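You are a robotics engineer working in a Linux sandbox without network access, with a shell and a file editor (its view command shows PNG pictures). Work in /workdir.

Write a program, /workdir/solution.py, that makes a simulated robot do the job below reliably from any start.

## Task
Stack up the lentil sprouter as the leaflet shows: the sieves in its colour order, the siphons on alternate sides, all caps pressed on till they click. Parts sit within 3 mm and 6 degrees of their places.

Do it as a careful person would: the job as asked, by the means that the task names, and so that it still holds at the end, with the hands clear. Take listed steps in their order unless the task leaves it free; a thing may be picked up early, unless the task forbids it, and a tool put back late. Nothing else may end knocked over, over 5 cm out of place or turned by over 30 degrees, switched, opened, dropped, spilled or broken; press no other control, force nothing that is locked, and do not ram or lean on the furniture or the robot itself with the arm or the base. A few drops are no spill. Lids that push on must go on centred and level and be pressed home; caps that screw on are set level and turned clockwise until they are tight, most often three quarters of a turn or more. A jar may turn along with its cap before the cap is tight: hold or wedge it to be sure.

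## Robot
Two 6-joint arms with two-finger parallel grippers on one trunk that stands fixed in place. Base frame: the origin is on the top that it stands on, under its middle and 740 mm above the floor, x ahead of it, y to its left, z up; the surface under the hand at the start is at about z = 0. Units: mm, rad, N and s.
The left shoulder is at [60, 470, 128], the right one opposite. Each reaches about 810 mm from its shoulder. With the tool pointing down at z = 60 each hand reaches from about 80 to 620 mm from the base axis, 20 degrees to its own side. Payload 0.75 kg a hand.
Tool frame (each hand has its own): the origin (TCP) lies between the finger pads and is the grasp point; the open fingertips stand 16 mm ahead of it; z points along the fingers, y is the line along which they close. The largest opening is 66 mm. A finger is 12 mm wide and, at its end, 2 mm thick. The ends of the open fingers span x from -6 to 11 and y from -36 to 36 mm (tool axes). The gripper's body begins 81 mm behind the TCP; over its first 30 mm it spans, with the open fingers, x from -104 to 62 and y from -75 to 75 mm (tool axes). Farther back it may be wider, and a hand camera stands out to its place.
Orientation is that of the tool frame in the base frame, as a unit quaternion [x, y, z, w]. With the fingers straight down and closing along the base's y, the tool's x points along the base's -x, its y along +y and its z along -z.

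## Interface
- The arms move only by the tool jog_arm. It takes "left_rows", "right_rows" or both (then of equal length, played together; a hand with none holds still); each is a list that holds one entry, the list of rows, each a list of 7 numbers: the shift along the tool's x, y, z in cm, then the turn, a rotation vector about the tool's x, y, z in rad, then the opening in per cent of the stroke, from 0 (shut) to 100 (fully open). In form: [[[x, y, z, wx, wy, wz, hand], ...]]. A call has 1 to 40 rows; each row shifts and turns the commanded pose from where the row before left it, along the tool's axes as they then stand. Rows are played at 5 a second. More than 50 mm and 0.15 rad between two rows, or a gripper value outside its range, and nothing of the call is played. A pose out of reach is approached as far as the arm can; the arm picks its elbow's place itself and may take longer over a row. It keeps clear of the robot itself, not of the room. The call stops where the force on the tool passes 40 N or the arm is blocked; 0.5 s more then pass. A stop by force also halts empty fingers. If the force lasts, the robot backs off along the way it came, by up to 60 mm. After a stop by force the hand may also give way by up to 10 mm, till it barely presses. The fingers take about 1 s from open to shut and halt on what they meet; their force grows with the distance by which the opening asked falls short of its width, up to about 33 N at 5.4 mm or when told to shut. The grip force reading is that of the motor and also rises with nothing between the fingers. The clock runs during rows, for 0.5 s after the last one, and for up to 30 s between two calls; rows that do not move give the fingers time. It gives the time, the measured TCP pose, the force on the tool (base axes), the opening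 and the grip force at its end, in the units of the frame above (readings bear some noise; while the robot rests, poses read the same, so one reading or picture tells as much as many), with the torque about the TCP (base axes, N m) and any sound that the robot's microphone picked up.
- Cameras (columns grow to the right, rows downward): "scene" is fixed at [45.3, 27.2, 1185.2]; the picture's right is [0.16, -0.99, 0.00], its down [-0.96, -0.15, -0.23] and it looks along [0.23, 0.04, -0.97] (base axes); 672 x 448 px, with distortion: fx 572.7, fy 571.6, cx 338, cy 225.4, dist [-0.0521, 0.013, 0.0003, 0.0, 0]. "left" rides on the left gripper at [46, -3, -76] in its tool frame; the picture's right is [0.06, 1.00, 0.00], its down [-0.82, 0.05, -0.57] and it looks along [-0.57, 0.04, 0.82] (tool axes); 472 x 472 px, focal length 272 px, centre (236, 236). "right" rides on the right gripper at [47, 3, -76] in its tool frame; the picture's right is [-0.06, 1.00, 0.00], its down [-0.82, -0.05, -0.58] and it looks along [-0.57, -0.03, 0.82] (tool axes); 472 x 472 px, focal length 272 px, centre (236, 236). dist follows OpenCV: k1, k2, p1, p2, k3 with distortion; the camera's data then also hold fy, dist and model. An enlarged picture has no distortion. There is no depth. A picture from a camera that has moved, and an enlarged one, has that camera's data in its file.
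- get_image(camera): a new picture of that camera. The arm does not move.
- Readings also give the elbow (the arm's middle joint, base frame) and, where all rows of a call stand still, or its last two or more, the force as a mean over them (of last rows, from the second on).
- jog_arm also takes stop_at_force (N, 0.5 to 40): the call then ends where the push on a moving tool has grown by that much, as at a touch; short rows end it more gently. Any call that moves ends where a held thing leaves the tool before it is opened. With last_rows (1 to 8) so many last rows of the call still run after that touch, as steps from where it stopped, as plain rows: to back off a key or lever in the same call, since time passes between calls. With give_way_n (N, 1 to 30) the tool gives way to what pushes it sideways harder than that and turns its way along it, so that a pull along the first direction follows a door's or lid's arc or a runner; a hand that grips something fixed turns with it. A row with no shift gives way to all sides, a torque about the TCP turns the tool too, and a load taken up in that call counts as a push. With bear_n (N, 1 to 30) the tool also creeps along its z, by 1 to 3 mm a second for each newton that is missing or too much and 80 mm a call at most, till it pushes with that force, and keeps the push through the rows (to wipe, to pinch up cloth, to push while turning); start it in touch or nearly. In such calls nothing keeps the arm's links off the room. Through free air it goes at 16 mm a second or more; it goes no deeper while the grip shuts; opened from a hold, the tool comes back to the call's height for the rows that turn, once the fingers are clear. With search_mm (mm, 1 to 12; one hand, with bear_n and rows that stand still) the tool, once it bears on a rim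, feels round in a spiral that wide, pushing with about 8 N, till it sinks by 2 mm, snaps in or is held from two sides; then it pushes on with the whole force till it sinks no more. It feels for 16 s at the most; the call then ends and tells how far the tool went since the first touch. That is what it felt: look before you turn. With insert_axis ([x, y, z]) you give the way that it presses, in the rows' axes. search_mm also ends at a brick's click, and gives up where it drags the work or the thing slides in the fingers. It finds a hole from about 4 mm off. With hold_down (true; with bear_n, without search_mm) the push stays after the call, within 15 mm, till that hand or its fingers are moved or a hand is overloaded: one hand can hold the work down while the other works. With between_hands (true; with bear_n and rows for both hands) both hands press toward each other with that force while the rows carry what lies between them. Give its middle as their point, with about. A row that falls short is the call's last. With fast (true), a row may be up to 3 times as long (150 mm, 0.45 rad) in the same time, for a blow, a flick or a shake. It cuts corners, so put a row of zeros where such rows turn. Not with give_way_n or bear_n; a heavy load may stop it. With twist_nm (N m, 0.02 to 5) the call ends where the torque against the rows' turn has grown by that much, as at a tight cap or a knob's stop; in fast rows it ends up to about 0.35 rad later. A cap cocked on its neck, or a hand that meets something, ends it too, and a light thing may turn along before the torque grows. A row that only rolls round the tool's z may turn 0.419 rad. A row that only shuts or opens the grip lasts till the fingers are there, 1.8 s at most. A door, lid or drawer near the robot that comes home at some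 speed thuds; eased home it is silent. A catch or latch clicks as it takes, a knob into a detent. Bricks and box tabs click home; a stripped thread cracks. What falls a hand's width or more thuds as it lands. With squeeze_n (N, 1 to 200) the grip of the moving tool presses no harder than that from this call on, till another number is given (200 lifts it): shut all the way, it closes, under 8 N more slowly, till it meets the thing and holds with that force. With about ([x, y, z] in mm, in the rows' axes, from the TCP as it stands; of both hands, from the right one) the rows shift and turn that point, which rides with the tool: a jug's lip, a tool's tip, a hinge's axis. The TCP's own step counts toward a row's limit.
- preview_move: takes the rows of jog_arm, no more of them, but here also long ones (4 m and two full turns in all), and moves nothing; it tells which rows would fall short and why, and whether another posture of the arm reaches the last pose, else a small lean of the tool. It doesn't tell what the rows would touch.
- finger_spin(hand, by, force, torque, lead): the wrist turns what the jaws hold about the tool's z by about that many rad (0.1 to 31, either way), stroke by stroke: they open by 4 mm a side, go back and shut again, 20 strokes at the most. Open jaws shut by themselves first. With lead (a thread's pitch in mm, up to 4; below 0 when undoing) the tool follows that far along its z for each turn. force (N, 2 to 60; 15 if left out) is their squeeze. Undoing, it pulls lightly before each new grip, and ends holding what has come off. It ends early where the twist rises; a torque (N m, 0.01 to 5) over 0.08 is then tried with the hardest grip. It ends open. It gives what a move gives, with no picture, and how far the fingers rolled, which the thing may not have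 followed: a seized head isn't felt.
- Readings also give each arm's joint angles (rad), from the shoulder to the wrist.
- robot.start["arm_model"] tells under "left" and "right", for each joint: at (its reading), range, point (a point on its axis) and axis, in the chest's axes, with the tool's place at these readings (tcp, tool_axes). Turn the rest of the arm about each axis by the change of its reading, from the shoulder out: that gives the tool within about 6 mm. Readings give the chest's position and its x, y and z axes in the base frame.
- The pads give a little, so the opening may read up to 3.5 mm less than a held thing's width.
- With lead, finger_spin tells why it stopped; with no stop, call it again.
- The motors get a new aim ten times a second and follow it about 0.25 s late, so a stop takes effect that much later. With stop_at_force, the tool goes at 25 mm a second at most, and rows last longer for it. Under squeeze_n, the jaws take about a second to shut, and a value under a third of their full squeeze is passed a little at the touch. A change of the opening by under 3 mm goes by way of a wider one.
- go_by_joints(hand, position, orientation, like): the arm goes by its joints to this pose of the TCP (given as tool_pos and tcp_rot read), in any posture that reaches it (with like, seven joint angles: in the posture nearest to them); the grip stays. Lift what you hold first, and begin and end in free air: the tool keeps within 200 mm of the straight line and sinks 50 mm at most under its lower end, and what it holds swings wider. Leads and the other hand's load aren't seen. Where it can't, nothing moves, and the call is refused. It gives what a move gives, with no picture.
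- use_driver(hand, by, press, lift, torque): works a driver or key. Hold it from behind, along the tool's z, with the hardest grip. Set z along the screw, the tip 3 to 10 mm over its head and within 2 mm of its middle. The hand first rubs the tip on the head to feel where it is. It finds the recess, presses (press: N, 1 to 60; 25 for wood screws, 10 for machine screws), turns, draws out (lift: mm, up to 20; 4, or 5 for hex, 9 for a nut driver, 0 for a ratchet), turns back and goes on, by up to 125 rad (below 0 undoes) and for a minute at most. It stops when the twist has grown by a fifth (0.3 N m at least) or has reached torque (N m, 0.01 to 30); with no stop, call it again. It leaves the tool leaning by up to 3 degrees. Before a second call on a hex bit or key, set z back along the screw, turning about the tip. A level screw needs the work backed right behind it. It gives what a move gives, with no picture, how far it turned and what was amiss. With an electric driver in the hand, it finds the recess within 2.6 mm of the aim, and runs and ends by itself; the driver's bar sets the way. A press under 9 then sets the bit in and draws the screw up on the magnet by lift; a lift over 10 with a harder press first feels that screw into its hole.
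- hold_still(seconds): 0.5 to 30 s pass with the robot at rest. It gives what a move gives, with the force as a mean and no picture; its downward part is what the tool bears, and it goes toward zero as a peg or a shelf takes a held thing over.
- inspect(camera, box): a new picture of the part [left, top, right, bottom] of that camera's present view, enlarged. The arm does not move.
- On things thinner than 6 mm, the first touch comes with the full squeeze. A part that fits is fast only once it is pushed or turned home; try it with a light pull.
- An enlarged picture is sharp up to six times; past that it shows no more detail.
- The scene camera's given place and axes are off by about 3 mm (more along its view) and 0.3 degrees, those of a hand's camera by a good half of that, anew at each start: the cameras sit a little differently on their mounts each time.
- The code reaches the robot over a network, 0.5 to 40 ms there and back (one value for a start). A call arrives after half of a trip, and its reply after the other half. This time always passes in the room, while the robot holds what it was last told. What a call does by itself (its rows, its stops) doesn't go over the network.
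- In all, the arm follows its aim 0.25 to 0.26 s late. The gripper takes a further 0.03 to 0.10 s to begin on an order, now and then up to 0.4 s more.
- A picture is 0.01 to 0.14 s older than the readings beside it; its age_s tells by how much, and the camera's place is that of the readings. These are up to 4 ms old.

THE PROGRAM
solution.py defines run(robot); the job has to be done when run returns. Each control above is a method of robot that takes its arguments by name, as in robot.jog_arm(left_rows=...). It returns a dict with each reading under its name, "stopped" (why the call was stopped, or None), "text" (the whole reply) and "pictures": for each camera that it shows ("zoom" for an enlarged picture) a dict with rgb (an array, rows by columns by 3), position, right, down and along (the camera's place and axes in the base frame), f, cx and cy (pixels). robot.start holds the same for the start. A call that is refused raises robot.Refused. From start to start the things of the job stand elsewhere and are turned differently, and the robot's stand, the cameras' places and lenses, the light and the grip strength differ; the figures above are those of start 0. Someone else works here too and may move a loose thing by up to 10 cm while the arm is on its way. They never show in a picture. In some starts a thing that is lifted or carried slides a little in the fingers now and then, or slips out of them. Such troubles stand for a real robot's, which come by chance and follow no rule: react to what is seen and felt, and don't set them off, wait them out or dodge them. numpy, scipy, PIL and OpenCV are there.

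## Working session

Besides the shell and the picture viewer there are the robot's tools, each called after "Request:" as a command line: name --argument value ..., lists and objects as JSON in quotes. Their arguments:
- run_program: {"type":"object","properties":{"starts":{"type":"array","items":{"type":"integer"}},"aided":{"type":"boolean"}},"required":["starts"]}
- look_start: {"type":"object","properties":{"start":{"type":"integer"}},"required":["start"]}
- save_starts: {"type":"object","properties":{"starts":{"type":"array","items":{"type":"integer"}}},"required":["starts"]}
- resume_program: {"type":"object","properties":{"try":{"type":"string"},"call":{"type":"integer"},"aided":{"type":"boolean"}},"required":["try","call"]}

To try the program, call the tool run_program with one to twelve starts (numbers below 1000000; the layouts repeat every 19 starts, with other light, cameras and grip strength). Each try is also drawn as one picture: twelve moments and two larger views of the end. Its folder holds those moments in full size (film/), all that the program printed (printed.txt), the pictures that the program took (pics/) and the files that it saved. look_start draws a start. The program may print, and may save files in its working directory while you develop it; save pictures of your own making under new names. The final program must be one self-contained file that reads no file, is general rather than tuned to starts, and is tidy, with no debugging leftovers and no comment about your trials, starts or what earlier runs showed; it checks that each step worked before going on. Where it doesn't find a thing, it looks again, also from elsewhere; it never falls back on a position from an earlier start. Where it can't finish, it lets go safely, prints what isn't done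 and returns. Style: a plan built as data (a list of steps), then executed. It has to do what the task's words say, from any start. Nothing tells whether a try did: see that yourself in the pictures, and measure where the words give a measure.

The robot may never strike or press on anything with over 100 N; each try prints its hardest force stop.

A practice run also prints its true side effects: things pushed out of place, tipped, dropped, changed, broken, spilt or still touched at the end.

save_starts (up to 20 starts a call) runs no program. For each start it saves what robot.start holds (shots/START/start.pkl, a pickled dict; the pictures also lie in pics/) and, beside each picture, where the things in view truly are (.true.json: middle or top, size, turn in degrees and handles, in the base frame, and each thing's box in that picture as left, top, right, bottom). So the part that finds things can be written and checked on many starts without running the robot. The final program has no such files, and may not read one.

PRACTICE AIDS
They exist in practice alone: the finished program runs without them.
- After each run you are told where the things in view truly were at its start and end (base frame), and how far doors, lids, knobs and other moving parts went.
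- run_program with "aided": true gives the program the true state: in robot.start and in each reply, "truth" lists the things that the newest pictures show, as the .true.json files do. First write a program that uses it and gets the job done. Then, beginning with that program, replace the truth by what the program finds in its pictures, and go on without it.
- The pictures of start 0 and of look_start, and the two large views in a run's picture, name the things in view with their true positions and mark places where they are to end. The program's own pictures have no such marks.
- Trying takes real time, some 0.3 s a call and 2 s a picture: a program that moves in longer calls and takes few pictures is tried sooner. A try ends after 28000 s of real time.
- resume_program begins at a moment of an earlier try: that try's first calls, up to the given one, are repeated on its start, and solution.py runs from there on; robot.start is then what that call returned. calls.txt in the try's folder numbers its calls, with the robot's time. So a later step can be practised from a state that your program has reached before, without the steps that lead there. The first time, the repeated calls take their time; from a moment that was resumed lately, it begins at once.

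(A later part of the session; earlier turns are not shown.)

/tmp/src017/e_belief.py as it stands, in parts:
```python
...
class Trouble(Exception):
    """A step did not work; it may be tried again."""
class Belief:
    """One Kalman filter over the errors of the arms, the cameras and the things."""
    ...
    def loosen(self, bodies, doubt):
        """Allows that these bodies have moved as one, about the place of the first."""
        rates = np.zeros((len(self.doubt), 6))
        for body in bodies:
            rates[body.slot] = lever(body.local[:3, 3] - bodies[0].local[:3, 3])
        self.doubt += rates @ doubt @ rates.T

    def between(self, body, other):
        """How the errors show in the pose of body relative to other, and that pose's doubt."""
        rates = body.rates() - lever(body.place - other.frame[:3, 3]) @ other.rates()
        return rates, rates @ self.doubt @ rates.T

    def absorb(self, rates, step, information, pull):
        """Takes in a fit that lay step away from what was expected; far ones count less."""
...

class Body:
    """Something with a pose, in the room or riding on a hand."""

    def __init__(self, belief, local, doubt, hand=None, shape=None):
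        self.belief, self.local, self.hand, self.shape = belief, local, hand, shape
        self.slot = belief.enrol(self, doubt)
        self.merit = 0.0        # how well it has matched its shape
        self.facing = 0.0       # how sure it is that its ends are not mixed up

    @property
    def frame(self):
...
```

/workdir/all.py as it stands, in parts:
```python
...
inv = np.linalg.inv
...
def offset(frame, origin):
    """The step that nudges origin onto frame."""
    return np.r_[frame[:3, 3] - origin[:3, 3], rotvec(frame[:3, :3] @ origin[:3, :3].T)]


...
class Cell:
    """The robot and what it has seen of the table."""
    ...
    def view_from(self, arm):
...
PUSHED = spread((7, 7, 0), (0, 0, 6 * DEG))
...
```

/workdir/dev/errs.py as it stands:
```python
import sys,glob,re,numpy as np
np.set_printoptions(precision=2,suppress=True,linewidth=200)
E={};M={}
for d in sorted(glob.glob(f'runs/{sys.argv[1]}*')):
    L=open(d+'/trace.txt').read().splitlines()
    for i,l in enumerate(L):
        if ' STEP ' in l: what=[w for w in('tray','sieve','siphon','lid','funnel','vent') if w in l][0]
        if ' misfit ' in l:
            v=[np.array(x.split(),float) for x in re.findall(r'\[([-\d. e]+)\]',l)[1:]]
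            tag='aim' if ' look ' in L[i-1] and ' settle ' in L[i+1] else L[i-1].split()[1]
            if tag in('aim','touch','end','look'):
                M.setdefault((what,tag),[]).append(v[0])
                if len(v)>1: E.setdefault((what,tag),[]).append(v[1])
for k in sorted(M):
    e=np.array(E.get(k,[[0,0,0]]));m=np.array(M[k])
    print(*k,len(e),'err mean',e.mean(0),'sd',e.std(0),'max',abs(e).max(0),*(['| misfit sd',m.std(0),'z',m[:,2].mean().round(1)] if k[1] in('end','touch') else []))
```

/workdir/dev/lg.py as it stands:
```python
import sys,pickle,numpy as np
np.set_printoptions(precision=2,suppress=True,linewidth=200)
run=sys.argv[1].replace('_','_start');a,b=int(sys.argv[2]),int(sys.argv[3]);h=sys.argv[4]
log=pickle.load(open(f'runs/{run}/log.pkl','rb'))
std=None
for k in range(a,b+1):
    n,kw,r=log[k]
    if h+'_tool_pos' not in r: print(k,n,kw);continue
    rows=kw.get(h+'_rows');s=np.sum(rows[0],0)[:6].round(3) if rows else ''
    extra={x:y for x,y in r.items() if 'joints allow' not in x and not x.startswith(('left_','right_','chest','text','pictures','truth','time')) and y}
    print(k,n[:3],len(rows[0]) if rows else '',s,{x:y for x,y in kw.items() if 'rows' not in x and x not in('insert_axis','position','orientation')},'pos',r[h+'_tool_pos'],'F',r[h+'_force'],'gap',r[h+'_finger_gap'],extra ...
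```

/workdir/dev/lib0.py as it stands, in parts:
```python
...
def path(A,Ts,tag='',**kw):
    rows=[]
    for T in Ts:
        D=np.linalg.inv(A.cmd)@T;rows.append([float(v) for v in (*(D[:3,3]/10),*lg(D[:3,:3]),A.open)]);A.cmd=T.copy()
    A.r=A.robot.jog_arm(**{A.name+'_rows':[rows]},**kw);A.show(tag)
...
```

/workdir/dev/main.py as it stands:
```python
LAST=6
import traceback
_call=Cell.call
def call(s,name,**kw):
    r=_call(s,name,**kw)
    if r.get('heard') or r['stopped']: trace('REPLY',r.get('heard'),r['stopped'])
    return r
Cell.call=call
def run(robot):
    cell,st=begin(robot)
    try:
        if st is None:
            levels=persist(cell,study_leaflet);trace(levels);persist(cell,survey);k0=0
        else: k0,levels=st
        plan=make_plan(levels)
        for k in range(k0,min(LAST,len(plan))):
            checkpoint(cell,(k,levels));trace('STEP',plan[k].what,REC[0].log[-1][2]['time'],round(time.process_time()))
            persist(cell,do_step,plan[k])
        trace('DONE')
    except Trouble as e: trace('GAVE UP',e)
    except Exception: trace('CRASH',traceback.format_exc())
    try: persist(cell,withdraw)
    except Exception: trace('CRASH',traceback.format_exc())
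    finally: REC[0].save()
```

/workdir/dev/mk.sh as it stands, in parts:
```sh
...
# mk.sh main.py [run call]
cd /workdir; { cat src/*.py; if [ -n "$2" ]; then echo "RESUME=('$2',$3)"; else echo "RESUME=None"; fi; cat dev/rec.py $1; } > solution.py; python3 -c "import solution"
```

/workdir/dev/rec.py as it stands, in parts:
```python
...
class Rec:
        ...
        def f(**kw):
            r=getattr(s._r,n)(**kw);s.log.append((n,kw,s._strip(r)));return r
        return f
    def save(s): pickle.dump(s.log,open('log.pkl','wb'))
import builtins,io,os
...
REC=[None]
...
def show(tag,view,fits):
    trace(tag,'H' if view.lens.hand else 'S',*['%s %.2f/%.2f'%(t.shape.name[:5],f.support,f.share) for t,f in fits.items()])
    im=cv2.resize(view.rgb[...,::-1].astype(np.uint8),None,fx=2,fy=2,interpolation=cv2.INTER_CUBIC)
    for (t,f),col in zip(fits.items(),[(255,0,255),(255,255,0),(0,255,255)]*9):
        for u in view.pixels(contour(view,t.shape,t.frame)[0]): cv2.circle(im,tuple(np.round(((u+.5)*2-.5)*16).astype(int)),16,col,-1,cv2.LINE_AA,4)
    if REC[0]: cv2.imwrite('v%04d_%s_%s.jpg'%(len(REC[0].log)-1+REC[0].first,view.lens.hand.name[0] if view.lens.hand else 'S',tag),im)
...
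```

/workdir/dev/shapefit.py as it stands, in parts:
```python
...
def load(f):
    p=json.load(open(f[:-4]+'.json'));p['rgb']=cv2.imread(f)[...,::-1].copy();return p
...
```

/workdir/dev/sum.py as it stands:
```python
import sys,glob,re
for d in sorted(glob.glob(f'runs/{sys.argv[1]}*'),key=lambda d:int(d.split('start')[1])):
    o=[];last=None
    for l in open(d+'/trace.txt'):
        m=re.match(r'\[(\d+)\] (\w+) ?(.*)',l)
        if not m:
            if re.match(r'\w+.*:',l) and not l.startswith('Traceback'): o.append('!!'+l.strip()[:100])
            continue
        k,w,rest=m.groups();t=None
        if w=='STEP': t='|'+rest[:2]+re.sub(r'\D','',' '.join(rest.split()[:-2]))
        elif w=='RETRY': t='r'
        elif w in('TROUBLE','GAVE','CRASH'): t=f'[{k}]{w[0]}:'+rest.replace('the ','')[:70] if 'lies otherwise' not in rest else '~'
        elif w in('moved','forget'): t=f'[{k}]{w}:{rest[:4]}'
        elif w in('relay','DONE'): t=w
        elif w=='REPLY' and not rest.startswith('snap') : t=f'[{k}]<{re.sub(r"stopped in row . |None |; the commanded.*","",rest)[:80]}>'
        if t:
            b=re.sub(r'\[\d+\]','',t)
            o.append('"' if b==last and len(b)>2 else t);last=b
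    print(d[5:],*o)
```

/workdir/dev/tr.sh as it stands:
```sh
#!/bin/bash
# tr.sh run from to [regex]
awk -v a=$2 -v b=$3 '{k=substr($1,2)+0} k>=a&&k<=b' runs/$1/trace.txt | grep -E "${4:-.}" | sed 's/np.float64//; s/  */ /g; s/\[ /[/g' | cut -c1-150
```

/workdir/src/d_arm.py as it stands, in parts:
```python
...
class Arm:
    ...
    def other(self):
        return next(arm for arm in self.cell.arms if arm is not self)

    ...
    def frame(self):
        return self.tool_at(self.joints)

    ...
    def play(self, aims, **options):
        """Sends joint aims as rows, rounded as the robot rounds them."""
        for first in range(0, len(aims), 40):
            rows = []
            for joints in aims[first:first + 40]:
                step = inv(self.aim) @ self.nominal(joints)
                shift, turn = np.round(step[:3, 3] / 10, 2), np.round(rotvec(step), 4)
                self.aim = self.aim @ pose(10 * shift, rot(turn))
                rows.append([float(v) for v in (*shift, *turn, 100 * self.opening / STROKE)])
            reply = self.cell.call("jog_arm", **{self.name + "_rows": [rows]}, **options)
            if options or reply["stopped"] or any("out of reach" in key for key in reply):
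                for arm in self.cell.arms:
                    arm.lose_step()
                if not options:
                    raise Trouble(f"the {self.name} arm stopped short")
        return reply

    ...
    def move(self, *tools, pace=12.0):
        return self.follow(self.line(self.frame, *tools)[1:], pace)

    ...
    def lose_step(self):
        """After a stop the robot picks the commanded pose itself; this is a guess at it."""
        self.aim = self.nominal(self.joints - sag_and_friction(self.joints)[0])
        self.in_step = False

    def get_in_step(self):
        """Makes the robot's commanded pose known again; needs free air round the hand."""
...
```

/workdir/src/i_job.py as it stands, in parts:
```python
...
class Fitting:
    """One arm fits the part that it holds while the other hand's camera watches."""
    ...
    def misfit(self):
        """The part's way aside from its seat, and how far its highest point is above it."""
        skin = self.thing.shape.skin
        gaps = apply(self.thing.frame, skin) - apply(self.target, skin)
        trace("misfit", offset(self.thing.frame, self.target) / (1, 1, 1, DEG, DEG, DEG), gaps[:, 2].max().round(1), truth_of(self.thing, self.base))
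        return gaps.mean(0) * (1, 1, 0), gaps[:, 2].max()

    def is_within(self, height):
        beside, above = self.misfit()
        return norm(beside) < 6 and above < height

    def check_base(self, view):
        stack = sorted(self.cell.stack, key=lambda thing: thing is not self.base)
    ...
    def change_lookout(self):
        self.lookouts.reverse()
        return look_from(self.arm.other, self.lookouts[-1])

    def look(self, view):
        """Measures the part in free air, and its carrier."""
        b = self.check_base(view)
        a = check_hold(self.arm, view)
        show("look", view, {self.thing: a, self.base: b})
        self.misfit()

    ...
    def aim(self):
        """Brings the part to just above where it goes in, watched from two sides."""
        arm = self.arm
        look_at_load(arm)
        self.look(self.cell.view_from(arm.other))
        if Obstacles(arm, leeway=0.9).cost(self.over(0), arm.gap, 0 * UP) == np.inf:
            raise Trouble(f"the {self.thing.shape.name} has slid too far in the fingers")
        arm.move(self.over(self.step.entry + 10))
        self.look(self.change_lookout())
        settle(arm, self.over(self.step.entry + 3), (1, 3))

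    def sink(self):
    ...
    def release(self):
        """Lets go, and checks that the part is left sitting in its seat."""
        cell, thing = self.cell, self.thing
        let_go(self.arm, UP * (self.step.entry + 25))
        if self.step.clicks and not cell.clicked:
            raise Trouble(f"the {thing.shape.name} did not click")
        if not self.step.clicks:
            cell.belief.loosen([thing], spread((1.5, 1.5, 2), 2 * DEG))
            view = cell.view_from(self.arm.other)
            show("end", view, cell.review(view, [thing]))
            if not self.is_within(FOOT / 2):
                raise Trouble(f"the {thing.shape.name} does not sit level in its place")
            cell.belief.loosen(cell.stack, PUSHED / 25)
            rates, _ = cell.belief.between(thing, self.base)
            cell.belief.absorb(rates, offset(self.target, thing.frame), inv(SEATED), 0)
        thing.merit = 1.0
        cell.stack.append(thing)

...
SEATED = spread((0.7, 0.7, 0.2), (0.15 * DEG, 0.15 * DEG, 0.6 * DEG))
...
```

```bash
cd /workdir && python3 - <<'E'
import sys;sys.path.insert(0,'dev');from ed import *
sub('src/d_arm.py','''                    arm.lose_step()
                if not options:
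                    raise Trouble(f"the {self.name} arm stopped short")
''','''                    arm.lose_step()
            if not options and (reply["stopped"] or abs(self.joints - joints).max() > 0.15):
                raise Trouble(f"the {self.name} arm stopped short")
''')
sub('src/i_job.py','''                self.misfit()
        arm.move(arm.frame)
''','''                self.misfit()
        arm.get_in_step()
        arm.move(arm.frame)
''')
sub('src/i_job.py','''            cell.belief.loosen(cell.stack, PUSHED / 25)
            rates, _ = cell.belief.between(thing, self.base)
            cell.belief.absorb(rates, offset(self.target, thing.frame), inv(SEATED), 0)
''','''            cell.belief.loosen(cell.stack, PUSHED / 25)
            cell.belief.tie(thing, self.base, self.step.seat, SEATED)
''')
sub('src/e_belief.py','''

class Body:''','''
    def tie(self, body, other, seat, play):
        """Takes in that body has the pose seat on other, but for some play."""
        self.absorb(self.between(body, other)[0], offset(other.frame @ seat, body.frame), inv(play), 0)


class Body:''')
sub('src/i_job.py','''        self.look(self.change_lookout())
''','''        self.look(self.change_lookout())
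        show("extra", self.cell.view_from(arm), {})
''')
open('dev/rec.py','a').write('''
JOURNAL=[];DEPTH=[0]
def enc(a):
    if isinstance(a,Body): return ('body',a.shape.name,a.frame.copy(),a.hand and a.hand.name)
    if isinstance(a,Arm): return ('arm',a.name)
    if isinstance(a,View): return ('view',a.index)
    if isinstance(a,Cell): return ('cell',)
    if isinstance(a,Belief): return ('belief',)
    if isinstance(a,Grasp): return ('grasp',a.tool,a.width)
    if isinstance(a,Fitting): return ('list',[enc(a.thing),enc(a.base),enc(a.step.seat),enc(a.arm)])
    if isinstance(a,list): return ('list',[enc(x) for x in a])
    if isinstance(a,dict): return ('raw',None)
    return ('raw',a)
def journalled(f,name):
    def g(*a,**k):
        if DEPTH[0]==0 and REC[0]: JOURNAL.append((name,len(REC[0].log)-1,[enc(x) for x in a]))
        DEPTH[0]+=1
        try: r=f(*a,**k)
        finally: DEPTH[0]-=1
        if isinstance(r,View): r.index=len(REC[0].log)-1
        return r
    return g
def keep_journal():
    for n in 'Cell.call Cell.view_from Cell.zoom Cell.track Cell.review Cell.measure Cell.take_stock Cell.discover Cell.discover_leaflet Cell.forget Belief.loosen Belief.tie Body.pass_to Fitting.misfit'.split():
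        c,m=n.split('.');setattr(globals()[c],m,journalled(getattr(globals()[c],m),n))
    for n in('attach','show'): globals()[n]=journalled(globals()[n],n)
''')
sub('dev/rec.py',"def save(s): pickle.dump(s.log,open('log.pkl','wb'))","def save(s): pickle.dump(s.log,open('log.pkl','wb'));pickle.dump(JOURNAL,open('journal.pkl','wb'))")
sub('dev/main.py','LAST=6','LAST=18')
sub('dev/main.py','''def run(robot):
''','''def run(robot):
    keep_journal()
''')
E
dev/mk.sh dev/main.py
```

```text
(no output)
```

Request:
run_program --starts '[39,40,41,4,45,46,47,48,55]' --aided true

```text
start 39: the program ran to its end; ended at 1090 s after 575 calls; force stops 0; side effects: none; picture: runs/019_start39/film.png
truly, at the start (base frame, mm): drip pan middle [358.0, 35.0, 20.0], turned -90.0 degrees; sprouting tray middle [151.0, -112.0, 20.0], turned -78.0 degrees; green seed sieve middle [420.0, 303.0, 9.0], turned -113.0 degrees; sprouting tray middle [185.0, -270.0, 20.0], turned -139.0 degrees; orange seed sieve middle [289.0, 187.0, 9.0], turned -100.0 degrees; sprouting tray middle [376.0, -138.0, 20.0], turned -87.0 degrees; blue seed sieve middle [474.0, 495.0, 9.0], turned -27.0 degrees; sprouting tray middle [358.0, -310.0, 20.0], turned -93.0 degrees; yellow seed sieve middle [445.0, 163.0, 9.0], turned -109.0 degrees; sprouting tray middle [520.0, -161.0, 20.0], turned -92.0 degrees; purple seed sieve middle [337.0, 334.0, 9.0], turned -108.0 degrees; sprouter lid middle [497.0, -348.0, 15.0], turned -69.0 degrees; watering funnel middle [207.0, 13.0, 21.0], turned -85.0 degrees; siphon cap middle [168.0, 190.0, 9.0], turned 43.0 degrees; siphon cap middle [208.0, 153.0, 9.0], turned -81.0 degrees; siphon cap middle [236.0, 367.0, 9.0],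 turned -61.0 degrees
truly, at the end (base frame, mm): drip pan middle [358.0, 35.0, 20.0], turned -90.0 degrees; sprouting tray middle [359.0, 37.0, 185.0], turned -90.0 degrees; sprouting tray middle [358.0, 35.0, 86.0], turned 90.0 degrees; orange seed sieve middle [360.0, 17.0, 82.0], turned 90.0 degrees; sprouting tray middle [358.0, 35.0, 53.0], turned -90.0 degrees; blue seed sieve middle [358.0, 53.0, 115.0], turned -90.0 degrees; sprouting tray middle [359.0, 36.0, 152.0], turned 90.0 degrees; yellow seed sieve middle [359.0, 17.0, 148.0], turned -90.0 degrees; sprouting tray middle [359.0, 35.0, 119.0], turned -90.0 degrees; purple seed sieve middle [360.0, 53.0, 181.0], turned 90.0 degrees; sprouter lid middle [359.0, 37.0, 213.0], turned -89.0 degrees; watering funnel middle [359.0, 73.0, 229.0], turned -45.0 degrees; vent cap middle [359.0, -3.0, 218.0], turned 92.0 degrees

start 40: the program ran to its end; ended at 1119 s after 589 calls; force stops 0; side effects: none; picture: runs/019_start40/film.png
truly, at the start (base frame, mm): drip pan middle [393.0, -1.0, 20.0], turned -90.0 degrees; sprouting tray middle [123.0, -83.0, 20.0], turned 76.0 degrees; green seed sieve middle [442.0, 249.0, 9.0], turned -83.0 degrees; sprouting tray middle [185.0, -263.0, 20.0], turned -50.0 degrees; orange seed sieve middle [320.0, 172.0, 9.0], turned -95.0 degrees; sprouting tray middle [414.0, -179.0, 20.0], turned -84.0 degrees; blue seed sieve middle [147.0, 240.0, 9.0], turned 1.0 degrees; sprouting tray middle [426.0, -342.0, 20.0], turned -112.0 degrees; yellow seed sieve middle [474.0, 141.0, 9.0], turned -91.0 degrees; sprouting tray middle [578.0, -276.0, 20.0], turned -75.0 degrees; purple seed sieve middle [326.0, 299.0, 9.0], turned -94.0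 degrees; sprouter lid middle [522.0, -439.0, 15.0], turned 59.0 degrees; watering funnel middle [229.0, -10.0, 21.0], turned -71.0 degrees; siphon cap middle [310.0, -134.0, 9.0], turned -52.0 degrees; siphon cap middle [331.0, -101.0, 9.0], turned 162.0 degrees; siphon cap middle [261.0, -138.0, 9.0], turned 136.0 degrees
truly, at the end (base frame, mm): drip pan middle [393.0, -1.0, 20.0], turned -90.0 degrees; sprouting tray middle [394.0, -2.0, 119.0], turned -91.0 degrees; green seed sieve middle [393.0, 15.0, 49.0], turned -90.0 degrees; sprouting tray middle [394.0, -1.0, 86.0], turned 90.0 degrees; orange seed sieve middle [395.0, -20.0, 82.0], turned -90.0 degrees; sprouting tray middle [393.0, -1.0, 53.0], turned -90.0 degrees; blue seed sieve middle [395.0, 17.0, 115.0], turned -91.0 degrees; sprouting tray middle [393.0, -2.0, 152.0], turned 89.0 degrees; yellow seed sieve middle [393.0, -21.0, 148.0], turned -90.0 degrees; sprouting tray middle [393.0, -2.0, 185.0], turned -91.0 degrees; purple seed sieve middle [393.0, 16.0, 181.0], turned 89.0 degrees; sprouter lid middle [392.0, -3.0, 213.0], turned -91.0 degrees; watering funnel middle [392.0, 33.0, 229.0], turned -83.0 degrees; siphon cap middle [394.0, 41.0, 83.0], turned -102.0 degrees; siphon cap middle [393.0, -43.0, 50.0], turned -168.0 degrees; siphon cap middle [393.0, -44.0, 116.0], turned 146.0 degrees

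start 41: the program ran to its end; ended at 1103 s after 568 calls; force stops 0; side effects: none; picture: runs/019_start41/film.png
truly, at the start (base frame, mm): drip pan middle [393.0, 70.0, 20.0], turned -90.0 degrees; sprouting tray middle [268.0, -121.0, 20.0], turned -82.0 degrees; green seed sieve middle [455.0, 306.0, 9.0], turned -97.0 degrees; sprouting tray middle [212.0, -312.0, 20.0], turned -7.0 degrees; orange seed sieve middle [324.0, 192.0, 9.0], turned -117.0 degrees; sprouting tray middle [412.0, -105.0, 20.0], turned -82.0 degrees; blue seed sieve middle [395.0, 474.0, 9.0], turned -143.0 degrees; sprouting tray middle [427.0, -283.0, 20.0], turned -71.0 degrees; yellow seed sieve middle [341.0, 353.0, 9.0], turned 43.0 degrees; sprouting tray middle [542.0, -106.0, 20.0], turned -87.0 degrees; purple seed sieve middle [174.0, 221.0, 9.0], turned 126.0 degrees; sprouter lid middle [545.0, -233.0, 15.0], turned -81.0 degrees; watering funnel middle [238.0, 19.0, 21.0], turned -121.0 degrees; siphon cap middle [226.0, 292.0, 9.0], turned -67.0 degrees; siphon cap middle [363.0, 593.0, 9.0], turned -101.0 degrees; siphon cap middle [244.0, 512.0, 9.0], turned 53.0 degrees
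truly, at the end (base frame, mm): drip pan middle [394.0, 70.0, 20.0], turned -90.0 degrees; sprouting tray middle [394.0, 71.0, 152.0], turned 90.0 degrees; green seed sieve middle [393.0, 89.0, 49.0], turned -90.0 degrees; sprouting tray middle [394.0, 71.0, 185.0], turned -90.0 degrees; orange seed sieve middle [394.0, 54.0, 82.0], turned -91.0 degrees; sprouting tray middle [393.0, 70.0, 53.0], turned -90.0 degrees; blue seed sieve middle [395.0, 88.0, 115.0], turned -91.0 degrees; sprouting tray middle [394.0, 70.0, 86.0], turned 90.0 degrees; yellow seed sieve middle [395.0, 52.0, 148.0], turned -90.0 degrees; sprouting tray middle [394.0, 70.0, 119.0], turned -90.0 degrees; purple seed sieve middle [394.0, 88.0, 181.0], turned -90.0 degrees; sprouter lid middle [393.0, 72.0, 213.0], turned -90.0 degrees; watering funnel middle [393.0, 108.0, 229.0], turned 131.0 degrees; vent cap middle [393.0, 32.0, 218.0], turned 4.0 degrees

start 4: the program ran to its end; ended at 881 s after 483 calls; force stops 0; side effects: none; picture: runs/019_start4/film.png
truly, at the start (base frame, mm): drip pan middle [393.0, 70.0, 20.0], turned -90.0 degrees; sprouting tray middle [295.0, -144.0, 20.0], turned -97.0 degrees; green seed sieve middle [454.0, 348.0, 9.0], turned -103.0 degrees; sprouting tray middle [123.0, -269.0, 20.0], turned 167.0 degrees; orange seed sieve middle [176.0, 120.0, 9.0], turned 39.0 degrees; sprouting tray middle [419.0, -121.0, 20.0], turned -99.0 degrees; blue seed sieve middle [494.0, 536.0, 9.0], turned -77.0 degrees; sprouting tray middle [356.0, -293.0, 20.0], turned -118.0 degrees; yellow seed sieve middle [473.0, 220.0, 9.0], turned -90.0 degrees; sprouting tray middle [514.0, -110.0, 20.0], turned -93.0 degrees; purple seed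 sieve middle [219.0, 474.0, 9.0], turned -166.0 degrees; sprouter lid middle [553.0, -338.0, 15.0], turned 117.0 degrees; watering funnel middle [249.0, 26.0, 21.0], turned -71.0 degrees; siphon cap middle [215.0, 186.0, 9.0], turned -73.0 degrees; siphon cap middle [281.0, 146.0, 9.0], turned 155.0 degrees; siphon cap middle [339.0, -48.0, 9.0], turned 122.0 degrees
truly, at the end (base frame, mm): drip pan middle [394.0, 70.0, 20.0], turned -90.0 degrees; sprouting tray middle [295.0, -144.0, 20.0], turned -97.0 degrees; green seed sieve middle [393.0, 71.0, 53.0], turned -90.0 degrees; sprouting tray middle [123.0, -269.0, 20.0], turned 167.0 degrees; orange seed sieve middle [176.0, 120.0, 9.0], turned 39.0 degrees; sprouting tray middle [395.0, 69.0, 53.0], turned -90.0 degrees; blue seed sieve middle [494.0, 536.0, 9.0], turned -77.0 degrees; sprouting tray middle [356.0, -293.0, 20.0], turned -118.0 degrees; yellow seed sieve middle [473.0, 220.0, 9.0], turned -90.0 degrees; sprouting tray middle [591.0, -126.0, 20.0], turned -94.0 degrees; purple seed sieve middle [219.0, 474.0, 9.0], turned -166.0 degrees; sprouter lid middle [553.0, -338.0, 15.0], turned 117.0 degrees; watering funnel middle [249.0, 26.0, 21.0], turned -71.0 degrees; siphon cap middle [215.0, 186.0, 9.0], turned -73.0 degrees; siphon cap middle [281.0, 146.0, 9.0], turned 155.0 degrees; siphon cap middle [262.0, 263.0, 9.0], turned 50.0 degrees

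start 45: the program ran to its end; ended at 1160 s after 608 calls; force stops 0; side effects: none; picture: runs/019_start45/film.png
truly, at the start (base frame, mm): drip pan middle [393.0, -1.0, 20.0], turned -90.0 degrees; sprouting tray middle [287.0, -182.0, 20.0], turned -97.0 degrees; green seed sieve middle [433.0, 336.0, 9.0], turned 124.0 degrees; sprouting tray middle [129.0, -249.0, 20.0], turned 46.0 degrees; orange seed sieve middle [290.0, 147.0, 9.0], turned -62.0 degrees; sprouting tray middle [427.0, -160.0, 20.0], turned -83.0 degrees; blue seed sieve middle [290.0, 502.0, 9.0], turned 132.0 degrees; sprouting tray middle [339.0, -403.0, 20.0], turned 42.0 degrees; yellow seed sieve middle [479.0, 127.0, 9.0], turned -58.0 degrees; sprouting tray middle [537.0, -220.0, 20.0], turned -87.0 degrees; purple seed sieve middle [337.0, 403.0, 9.0], turned -54.0 degrees; sprouter lid middle [596.0, -368.0, 15.0], turned -150.0 degrees; watering funnel middle [268.0, -21.0, 21.0], turned -90.0 degrees; siphon cap middle [212.0, -120.0, 9.0], turned -62.0 degrees; siphon cap middle [349.0, 197.0, 9.0], turned 59.0 degrees; siphon cap middle [153.0, 79.0, 9.0], turned -49.0 degrees
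truly, at the end (base frame, mm): drip pan middle [393.0, 0.0, 20.0], turned -90.0 degrees; sprouting tray middle [394.0, 0.0, 53.0], turned -90.0 degrees; green seed sieve middle [392.0, 17.0, 49.0], turned 90.0 degrees; sprouting tray middle [394.0, 2.0, 152.0], turned 90.0 degrees; orange seed sieve middle [395.0, -16.0, 82.0], turned -90.0 degrees; sprouting tray middle [394.0, 1.0, 86.0], turned 90.0 degrees; blue seed sieve middle [395.0, 20.0, 115.0], turned -90.0 degrees; sprouting tray middle [394.0, 3.0, 185.0], turned -90.0 degrees; yellow seed sieve middle [396.0, -17.0, 148.0], turned -90.0 degrees; sprouting tray middle [394.0, 1.0, 119.0], turned -90.0 degrees; purple seed sieve middle [393.0, 21.0, 181.0], turned 0.0 degrees; sprouter lid middle [393.0, 3.0, 213.0], turned -90.0 degrees; watering funnel middle [393.0, 40.0, 229.0], turned 21.0 degrees; siphon cap middle [394.0, -41.0, 116.0], turned 149.0 degrees; siphon cap middle [395.0, 44.0, 149.0], turned -38.0 degrees; siphon cap middle [394.0, 43.0, 83.0], turned 162.0 degrees

start 46: the program ran to its end; ended at 1479 s after 804 calls; force stops 0; side effects: none; picture: runs/019_start46/film.png
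truly, at the start (base frame, mm): drip pan middle [393.0, 70.0, 20.0], turned -90.0 degrees; sprouting tray middle [276.0, -103.0, 20.0], turned -115.0 degrees; green seed sieve middle [425.0, 466.0, 9.0], turned -129.0 degrees; sprouting tray middle [173.0, -279.0, 20.0], turned 142.0 degrees; orange seed sieve middle [280.0, 227.0, 9.0], turned -90.0 degrees; sprouting tray middle [410.0, -107.0, 20.0], turned -101.0 degrees; blue seed sieve middle [249.0, 462.0, 9.0], turned 35.0 degrees; sprouting tray middle [387.0, -299.0, 20.0], turned -100.0 degrees; yellow seed sieve middle [479.0, 240.0, 9.0], turned -87.0 degrees; sprouting tray middle [498.0, -170.0, 20.0], turned -113.0 degrees; purple seed sieve middle [365.0, 326.0, 9.0], turned 132.0 degrees; sprouter lid middle [579.0, -343.0, 15.0], turned -92.0 degrees; watering funnel middle [238.0, 54.0, 21.0], turned -108.0 degrees; siphon cap middle [148.0, 19.0, 9.0], turned -88.0 degrees; siphon cap middle [211.0, 149.0, 9.0], turned -86.0 degrees; siphon cap middle [467.0, 373.0, 9.0], turned -10.0 degrees
truly, at the end (base frame, mm): drip pan middle [394.0, 69.0, 20.0], turned -90.0 degrees; sprouting tray middle [397.0, 66.0, 185.0], turned -90.0 degrees; sprouting tray middle [396.0, 67.0, 152.0], turned 90.0 degrees; sprouting tray middle [396.0, 67.0, 119.0], turned -90.0 degrees; blue seed sieve middle [394.0, 86.0, 115.0], turned 90.0 degrees; sprouting tray middle [395.0, 68.0, 86.0], turned 90.0 degrees; yellow seed sieve middle [397.0, 49.0, 148.0], turned -90.0 degrees; sprouting tray middle [395.0, 68.0, 53.0], turned -90.0 degrees; purple seed sieve middle [398.0, 83.0, 181.0], turned -90.0 degrees; sprouter lid middle [397.0, 66.0, 213.0], turned -90.0 degrees; watering funnel middle [397.0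, 101.0, 229.0], turned 92.0 degrees; siphon cap middle [395.0, 110.0, 83.0], turned -120.0 degrees; vent cap middle [397.0, 26.0, 218.0], turned -98.0 degrees

start 47: the program ran to its end; ended at 1186 s after 634 calls; force stops 0; side effects: none; picture: runs/019_start47/film.png
truly, at the start (base frame, mm): drip pan middle [370.0, 30.0, 20.0], turned -74.0 degrees; sprouting tray middle [154.0, -146.0, 20.0], turned -74.0 degrees; green seed sieve middle [447.0, 237.0, 9.0], turned -88.0 degrees; sprouting tray middle [275.0, -356.0, 20.0], turned -61.0 degrees; orange seed sieve middle [240.0, 136.0, 9.0], turned 64.0 degrees; sprouting tray middle [365.0, -179.0, 20.0], turned -60.0 degrees; blue seed sieve middle [397.0, 444.0, 9.0], turned -82.0 degrees; sprouting tray middle [449.0, -349.0, 20.0], turned -99.0 degrees; yellow seed sieve middle [473.0, 149.0, 9.0], turned -90.0 degrees; sprouting tray middle [492.0, -145.0, 20.0], turned -75.0 degrees; purple seed sieve middle [315.0, 262.0, 9.0], turned -90.0 degrees; sprouter lid middle [604.0, -421.0, 15.0], turned 124.0 degrees; watering funnel middle [249.0, -11.0, 21.0], turned -93.0 degrees; siphon cap middle [162.0, 10.0, 9.0], turned 29.0 degrees; siphon cap middle [134.0, 283.0, 9.0], turned -56.0 degrees; siphon cap middle [171.0, 183.0, 9.0], turned 138.0 degrees
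truly, at the end (base frame, mm): drip pan middle [370.0, 29.0, 20.0], turned -74.0 degrees; sprouting tray middle [370.0, 28.0, 86.0], turned 106.0 degrees; green seed sieve middle [365.0, 43.0, 49.0], turned -74.0 degrees; sprouting tray middle [369.0, 26.0, 152.0], turned 107.0 degrees; orange seed sieve middle [376.0, 10.0, 82.0], turned 106.0 degrees; sprouting tray middle [370.0, 28.0, 53.0], turned -74.0 degrees; blue seed sieve middle [363.0, 43.0, 115.0], turned 106.0 degrees; sprouting tray middle [369.0, 26.0, 185.0], turned -73.0 degrees; yellow seed sieve middle [374.0, 8.0, 148.0], turned -73.0 degrees; sprouting tray middle [370.0, 27.0, 119.0], turned -74.0 degrees; purple seed sieve middle [363.0, 41.0, 181.0], turned 106.0 degrees; sprouter lid middle [368.0, 27.0, 213.0], turned -74.0 degrees; watering funnel middle [358.0, 61.0, 229.0], turned -41.0 degrees; vent cap middle [379.0, -12.0, 218.0], turned 44.0 degrees

start 48: the program ran to its end; ended at 1150 s after 594 calls; force stops 0; side effects: none; picture: runs/019_start48/film.png
truly, at the start (base frame, mm): drip pan middle [393.0, 70.0, 20.0], turned -90.0 degrees; sprouting tray middle [124.0, -102.0, 20.0], turned -51.0 degrees; green seed sieve middle [137.0, 208.0, 9.0], turned -104.0 degrees; sprouting tray middle [233.0, -304.0, 20.0], turned 41.0 degrees; orange seed sieve middle [302.0, 214.0, 9.0], turned -100.0 degrees; sprouting tray middle [395.0, -150.0, 20.0], turned -86.0 degrees; blue seed sieve middle [417.0, 447.0, 9.0], turned -135.0 degrees; sprouting tray middle [411.0, -408.0, 20.0], turned -154.0 degrees; yellow seed sieve middle [468.0, 267.0, 9.0], turned -75.0 degrees; sprouting tray middle [600.0, -153.0, 20.0], turned -47.0 degrees; purple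 seed sieve middle [211.0, 408.0, 9.0], turned -8.0 degrees; sprouter lid middle [560.0, -268.0, 15.0], turned 142.0 degrees; watering funnel middle [243.0, -13.0, 21.0], turned -104.0 degrees; siphon cap middle [361.0, 282.0, 9.0], turned 61.0 degrees; siphon cap middle [308.0, -35.0, 9.0], turned -99.0 degrees; siphon cap middle [200.0, 33.0, 9.0], turned -146.0 degrees
truly, at the end (base frame, mm): drip pan middle [393.0, 70.0, 20.0], turned -90.0 degrees; sprouting tray middle [392.0, 71.0, 86.0], turned 90.0 degrees; green seed sieve middle [391.0, 88.0, 49.0], turned -90.0 degrees; sprouting tray middle [391.0, 73.0, 152.0], turned 90.0 degrees; orange seed sieve middle [391.0, 53.0, 82.0], turned -90.0 degrees; sprouting tray middle [391.0, 72.0, 119.0], turned -90.0 degrees; blue seed sieve middle [391.0, 89.0, 115.0], turned 90.0 degrees; sprouting tray middle [392.0, 71.0, 53.0], turned -90.0 degrees; yellow seed sieve middle [391.0, 57.0, 148.0], turned -90.0 degrees; sprouting tray middle [392.0, 73.0, 185.0], turned -90.0 degrees; purple seed sieve middle [390.0, 90.0, 181.0], turned 90.0 degrees; sprouter lid middle [391.0, 74.0, 213.0], turned -90.0 degrees; watering funnel middle [391.0, 110.0, 229.0], turned -26.0 degrees; siphon cap middle [392.0, 29.0, 50.0], turned -168.0 degrees; siphon cap middle [392.0, 113.0, 83.0], turned -176.0 degrees; siphon cap middle [391.0, 115.0, 149.0], turned 79.0 degrees

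start 55: the program ran to its end; ended at 1250 s after 631 calls; force stops 0; side effects: none; picture: runs/019_start55/film.png
truly, at the start (base frame, mm): drip pan middle [393.0, -1.0, 20.0], turned -90.0 degrees; sprouting tray middle [191.0, -268.0, 20.0], turned 29.0 degrees; green seed sieve middle [362.0, 188.0, 9.0], turned -79.0 degrees; sprouting tray middle [257.0, -418.0, 20.0], turned -54.0 degrees; orange seed sieve middle [105.0, -61.0, 9.0], turned 17.0 degrees; sprouting tray middle [322.0, -177.0, 20.0], turned -89.0 degrees; blue seed sieve middle [298.0, 447.0, 9.0], turned 125.0 degrees; sprouting tray middle [437.0, -362.0, 20.0], turned -58.0 degrees; yellow seed sieve middle [474.0, 415.0, 9.0], turned -64.0 degrees; sprouting tray middle [509.0, -211.0, 20.0], turned -94.0 degrees; purple seed sieve middle [153.0, 303.0, 9.0], turned -101.0 degrees; sprouter lid middle [605.0, -313.0, 15.0], turned 54.0 degrees; watering funnel middle [253.0, -13.0, 21.0], turned -68.0 degrees; siphon cap middle [252.0, 162.0, 9.0], turned 53.0 degrees; siphon cap middle [196.0, 150.0, 9.0], turned 153.0 degrees; siphon cap middle [136.0, 171.0, 9.0], turned -127.0 degrees
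truly, at the end (base frame, mm): drip pan middle [393.0, -1.0, 20.0], turned -90.0 degrees; sprouting tray middle [396.0, -3.0, 185.0], turned -90.0 degrees; green seed sieve middle [394.0, 17.0, 49.0], turned -90.0 degrees; sprouting tray middle [395.0, -3.0, 152.0], turned 90.0 degrees; orange seed sieve middle [396.0, -20.0, 82.0], turned -90.0 degrees; sprouting tray middle [394.0, -1.0, 53.0], turned -90.0 degrees; blue seed sieve middle [396.0, 14.0, 115.0], turned -90.0 degrees; sprouting tray middle [394.0, -2.0, 86.0], turned 90.0 degrees; yellow seed sieve middle [395.0, -22.0, 148.0], turned -90.0 degrees; sprouting tray middle [395.0, -2.0, 119.0], turned -90.0 degrees; purple seed sieve middle [395.0, 13.0, 181.0], turned 90.0 degrees; sprouter lid middle [395.0, -3.0, 213.0], turned -90.0 degrees; watering funnel middle [396.0, 32.0, 229.0], turned -15.0 degrees; siphon cap middle [395.0, 39.0, 149.0], turned -137.0 degrees; vent cap middle [396.0, -43.0, 218.0], turned 127.0 degrees
```

```bash
cd /workdir; python3 dev/sum.py 019 | cut -c1-1100; python3 dev/errs.py 019 | cut -c1-170
```

```text
019_start4 [13]forget:siph [13]forget:yell [17]forget:siph " [17]forget:oran [24]forget:lid  [24]forget:siph " " " [32]forget:funn [32]forget:oran [36]forget:tray [46]forget:yell [56]forget:vent [56]forget:gree [59]forget:siph " |tr1 [65]forget:tray [65]T:tray is not where it was seen [76]moved:drip r r r r r [154]T:tray does not sit level in its place [159]moved:tray ~ [168]moved:drip [183]T:tray does not sit level in its place " [226]moved:tray [236]T:tray does not sit level in its place [240]moved:tray " |gr [281]moved:gree " r [300]moved:gree r [306]moved:gree " " " r [321]moved:gree " " r r [352]moved:gree [352]T:green sieve has slid too far in fingers [377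]moved:gree " " " " [390]T:green sieve does not sit level in its place [395]moved:gree " " " " r [417]moved:gree " " " r [434]moved:gree " " |si1 [451]forget:siph [451]T:siphon cap is not where it was seen [453]forget:tray " [455]forget:funn [455]forget:tray [457]forget:siph [457]T:siphon cap is not where it was seen [462]forget:siph [462]T:siphon cap is not where it was seen [467]forget:siph [467]T:siphon cap is not where it 
019_start39 |tr1 |gr |si1 |tr2 r |or [162]moved:oran |si2 [187]<stopped in row 10 (left hand): the arm was blocked (upper arm on something outsi> [187]T:left arm stopped short |tr3 |bl ~ [261]moved:tray |si3 |tr4 |ye |si4 |tr5 |pu [431]moved:purp |si5 |li |fu r |ve DONE
019_start40 |tr1 [35]forget:tray [35]T:tray is not where it was seen |gr ~ |si1 |tr2 |or [159]moved:oran " " r [181]moved:oran " r [198]moved:oran " |si2 |tr3 [247]moved:tray |bl |si3 |tr4 |ye ~ [353]moved:yell |si4 [385]moved:tray |tr5 |pu [441]moved:purp |si5 |li [494]moved:tray |fu |ve relay DONE
019_start41 |tr1 |gr [74]moved:gree |si1 [110]<pop None> |tr2 |or [155]moved:oran " [174]T:orange sieve does not sit level in its place [179]moved:oran " " |si2 [216]moved:siph |tr3 |bl |si3 |tr4 |ye [347]moved:yell " " |si4 |tr5 |pu ~ |si5 |li |fu |ve DONE
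019_start45 |tr1 [77]moved:tray |gr ~ [100]moved:tray |si1 [133]moved:tray |tr2 |or ~ [180]T:there is no clear way for left arm [209]moved:oran |si2 |tr3 |bl ~ [298]moved:blue |si3 |tr4 [343]moved:tray " |ye ~ [380]moved:yell " r [387]moved:yell " |si4 |tr5 |pu |si5 |li [526]moved:tray |fu [573]moved:funn |ve DONE
019_start46 |tr1 |gr |si1 r |tr2 |or ~ [165]moved:tray |si2 |tr3 |bl |si3 |tr4 |ye ~ |si4 |tr5 |pu ~ [436]moved:purp r [444]moved:purp " |si5 |li |fu [542]moved:funn r r r r r r r r [642]T:funnel would not go into its place r r r r r r [763]moved:funn |ve DONE
019_start47 |tr1 |gr ~ |si1 |tr2 |or [166]moved:oran r [168]moved:oran " |si2 [200]moved:siph " r |tr3 |bl [259]forget:blue [259]T:blue sieve is not where it was seen ~ [283]moved:blue |si3 |tr4 |ye ~ [360]moved:yell " " r [382]moved:yell " r [389]moved:yell " " |si4 [418]moved:siph [419]moved:tray |tr5 [449]moved:tray r [460]moved:tray |pu ~ [493]moved:purp r [495]moved:purp " " |si5 |li |fu |ve DONE
019_start48 |tr1 |gr [75]moved:gree |si1 |tr2 |or [165]moved:oran r |si2 |tr3 |bl [257]moved:blue |si3 |tr4 [296]forget:tray [296]T:tray is not where it was seen |ye ~ |si4 [363]T:there is no clear way for left arm [383]moved:tray |tr5 |pu ~ [451]moved:purp r [457]moved:purp |si5 |li |fu |ve DONE
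019_start55 [18]forget:lid  |tr1 |gr ~ |si1 |tr2 |or [143]forget:oran [143]T:orange sieve is not where it was seen [170]moved:oran " " |si2 |tr3 |bl ~ [252]moved:tray |si3 |tr4 |ye ~ [351]moved:yell r [372]moved:yell r |si4 [407]T:there is no clear way for right arm [425]moved:siph |tr5 |pu [474]moved:tray |si5 |li relay |fu |ve DONE
funnel end 8 err mean [ 0.2   0.53 -0.69] sd [1.01 1.31 0.53] max [1.76 2.16 1.6 ] | misfit sd [1.05 1.59 0.57 0.28 0.37 0.19] z -1.0
funnel look 46 err mean [-0.37  1.06 -0.76] sd [1.08 1.58 0.68] max [2.79 4.2  3.12]
funnel touch 23 err mean [ 0.43  0.32 -0.73] sd [0.86 0.99 0.37] max [1.81 2.6  1.71] | misfit sd [1.06 2.16 5.01 0.67 0.91 0.14] z 6.2
lid end 8 err mean [ 0.05 -0.6   0.08] sd [0.43 0.52 0.26] max [0.59 1.71 0.49] | misfit sd [0.56 0.62 0.26 0.29 0.17 0.32] z 0.4
lid look 16 err mean [-0.43 -0.42  0.03] sd [0.96 0.73 0.51] max [3.06 1.6  0.94]
lid touch 8 err mean [ 0.02 -0.53  0.35] sd [0.56 0.47 0.34] max [1.01 1.19 0.89] | misfit sd [0.76 0.52 0.34 0.09 0.13 0.15] z 1.0
sieve end 43 err mean [0.18 0.87 0.33] sd [1.18 4.45 1.87] max [ 3.4  23.74  9.32] | misfit sd [1.35 1.33 1.5  0.88 0.71 0.61] z 0.2
sieve look 121 err mean [0.43 2.92 0.26] sd [1.16 7.15 2.56] max [ 6.1  27.66 11.44]
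sieve touch 114 err mean [0.3  2.13 1.05] sd [1.39 6.49 2.63] max [ 6.42 24.97 10.86] | misfit sd [ 2.33  2.96 11.85  1.32  1.43  0.57] z 13.8
siphon look 52 err mean [ 0.21  0.17 -0.21] sd [0.88 1.23 0.72] max [2.18 2.87 2.14]
siphon touch 26 err mean [0.27 0.05 0.02] sd [1.07 1.17 0.8 ] max [2.12 2.78 1.79] | misfit sd [1.24 1.75 1.84 1.58 0.57 0.19] z 1.3
tray end 45 err mean [ 0.26  0.9  -0.53] sd [1.37 5.06 1.35] max [ 8.27 23.06  5.21] | misfit sd [0.67 1.42 1.1  1.15 0.47 0.44] z -0.1
tray look 102 err mean [ 1.81 -0.99 -0.6 ] sd [4.96 8.18 1.41] max [16.88 24.49  7.53]
tray touch 51 err mean [ 1.73 -1.43 -0.65] sd [4.84 7.62 1.55] max [16.53 21.11  7.99] | misfit sd [0.88 1.05 2.42 0.65 0.46 0.33] z 1.3
vent look 1 err mean [0. 0. 0.] sd [0. 0. 0.] max [0 0 0]
vent touch 1 err mean [0. 0. 0.] sd [0. 0. 0.] max [0 0 0] | misfit sd [1.24 1.53 0.39 0.62 0.29 0.18] z 1.6
```

```bash
cd /workdir && dev/tr.sh 019_start39 183 192; python3 dev/lg.py 019_39 186 188 left; python3 - <<'E'
import pickle
log=pickle.load(open('runs/019_start39/log.pkl','rb'))
for k in(185,186,187): print(log[k][2].get('left_joint angles'),log[k][2].get('left_elbow'))
E
dev/tr.sh 019_start41 104 112;python3 dev/lg.py 019_41 104 113 left | grep -v get_im
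```

```text
[183] gap 13.8
[184] lookouts [(-30, (3.7)), (60, np.float64(3.7))]
[186] base H tray 0.98/0.93
[187] REPLY None stopped in row 10 (left hand): the arm was blocked (upper arm on something outside); the commanded pose is now the measured one
[187] TROUBLE the left arm stopped short
[192] own H sipho 0.98/0.37
186 get_image {'camera': 'right'}
187 jog 26 [-12.06  19.92  -4.85  -0.03   0.02   0.17] {} pos [90.3, 358.2, 248.3] F [-1.0, -0.7, 1.0] gap 13.8 {'stopped': 'stopped in row 10 (left hand): the arm was blocked (upper arm on something outside); the commanded pose is now the measured one', 'hardest press of base, trunk or arm so far': '83 N', 'stops so far': 1, 'stopped in row 10 (left hand)': 'the arm was blocked (upper arm on something outside); the commanded pose is now the measured one'}
188 go_   {'hand': 'right'} pos [90.3, 356.1, 247.9] F [-0.1, 0.8, -1.4] gap 13.8 {'hardest press of base, trunk or arm so far': '83 N', 'stops so far': 1}
[1.227, 0.016, 0.0, 2.046, -0.016, 1.197, -0.124] [81.1, 409.9, 426.8]
None None
[1.316, -0.717, 0.0, 2.11, -0.007, 1.885, -0.056] [22.5, 616.2, 393.2]
[104] misfit [0.58 -1. 0.78 -0.22 0.01 0.05] 0.8 err [-0.53 -0.96 -0.9 ] tilt 1
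[105] own H sipho 1.00/0.35
[106] touch H sipho 0.83/0.35
[106] misfit [2.42 -0.85 0.71 0.2 -0.05 -0.02] 0.7 err [1.31 -0.89 -0.97] tilt 1
[107] press 14 None [0.5, -2.0, 16.6]
[107] misfit [0.35 -2.09 -0.67 -0.18 -0.09 -0.03] -0.6 err [0.24 -2.06 -1.35] tilt 0
[108] press 22 None [-3.8, 4.4, 20.9]
[108] misfit [0.59 -4.43 -4.34 -1.11 -0.49 -0.08] -4.2 err [0.42 -4.25 -5.02] tilt 0
[109] press 30 None [-7.7, 10.0, 30.8]
[109] misfit [0.99 -6.66 -7.91 -1.77 -0.97 -0.11] -7.7 err [0.74 -6.38 -8.6 ] tilt 0
[110] REPLY pop None
[111] REPLY snap None
104 jog 9 [-1.37  0.16  3.76 -0.03 -0.03 -0.01] {} pos [393.7, 31.4, 66.0] F [0.9, -1.9, 6.7] gap 13.8 
107 jog 10 [0. 0. 0. 0. 0. 0.] {'bear_n': 14} pos [393.8, 30.5, 64.9] F [0.5, -2.0, 16.6] gap 13.8 
108 jog 10 [0. 0. 0. 0. 0. 0.] {'bear_n': 22} pos [394.0, 28.6, 61.2] F [-3.8, 4.4, 20.9] gap 13.7 
109 jog 10 [0. 0. 0. 0. 0. 0.] {'bear_n': 30} pos [394.3, 26.7, 57.6] F [-7.7, 10.0, 30.8] gap 13.3 
110 go_   {'hand': 'left'} pos [394.4, 26.4, 58.4] F [-4.6, 4.4, -1.7] gap 13.3 {'heard': 'pop'}
111 jog 5 [0. 0. 0. 0. 0. 0.] {} pos [394.3, 26.5, 58.5] F [3.4, -3.6, 1.5] gap 13.3 {'heard': 'snap'}
112 jog 3 [0. 0. 0. 0. 0. 0.] {} pos [395.1, 26.9, 58.7] F [3.4, -4.1, 0.3] gap 21.5 
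113 jog 6 [ 2.05 -0.21 -4.9   0.01  0.02  0.01] {} pos [394.4, 26.7, 96.0] F [0.2, 0.2, -5.9] gap 21.5 
```

```bash
cd /workdir && python3 - <<'E'
import pickle,glob,collections
C=collections.Counter()
for f in sorted(glob.glob('runs/01[5-9]*/log.pkl')):
    for k,(n,kw,r) in enumerate(pickle.load(open(f,'rb'))):
        if r.get('heard') or 'heard' in r['text']: C[n,r.get('heard')]+=1
print(C)
log=pickle.load(open('runs/019_start41/log.pkl','rb'))
print(log[105][2]['text'],log[106][2]['text'],log[106][2].keys())
E
```

```text
Counter({('jog_arm', 'snap'): 99, ('go_by_joints', 'pop'): 1})
taken taken dict_keys(['stopped', 'text', 'taken', 'truth', 'pictures'])
```

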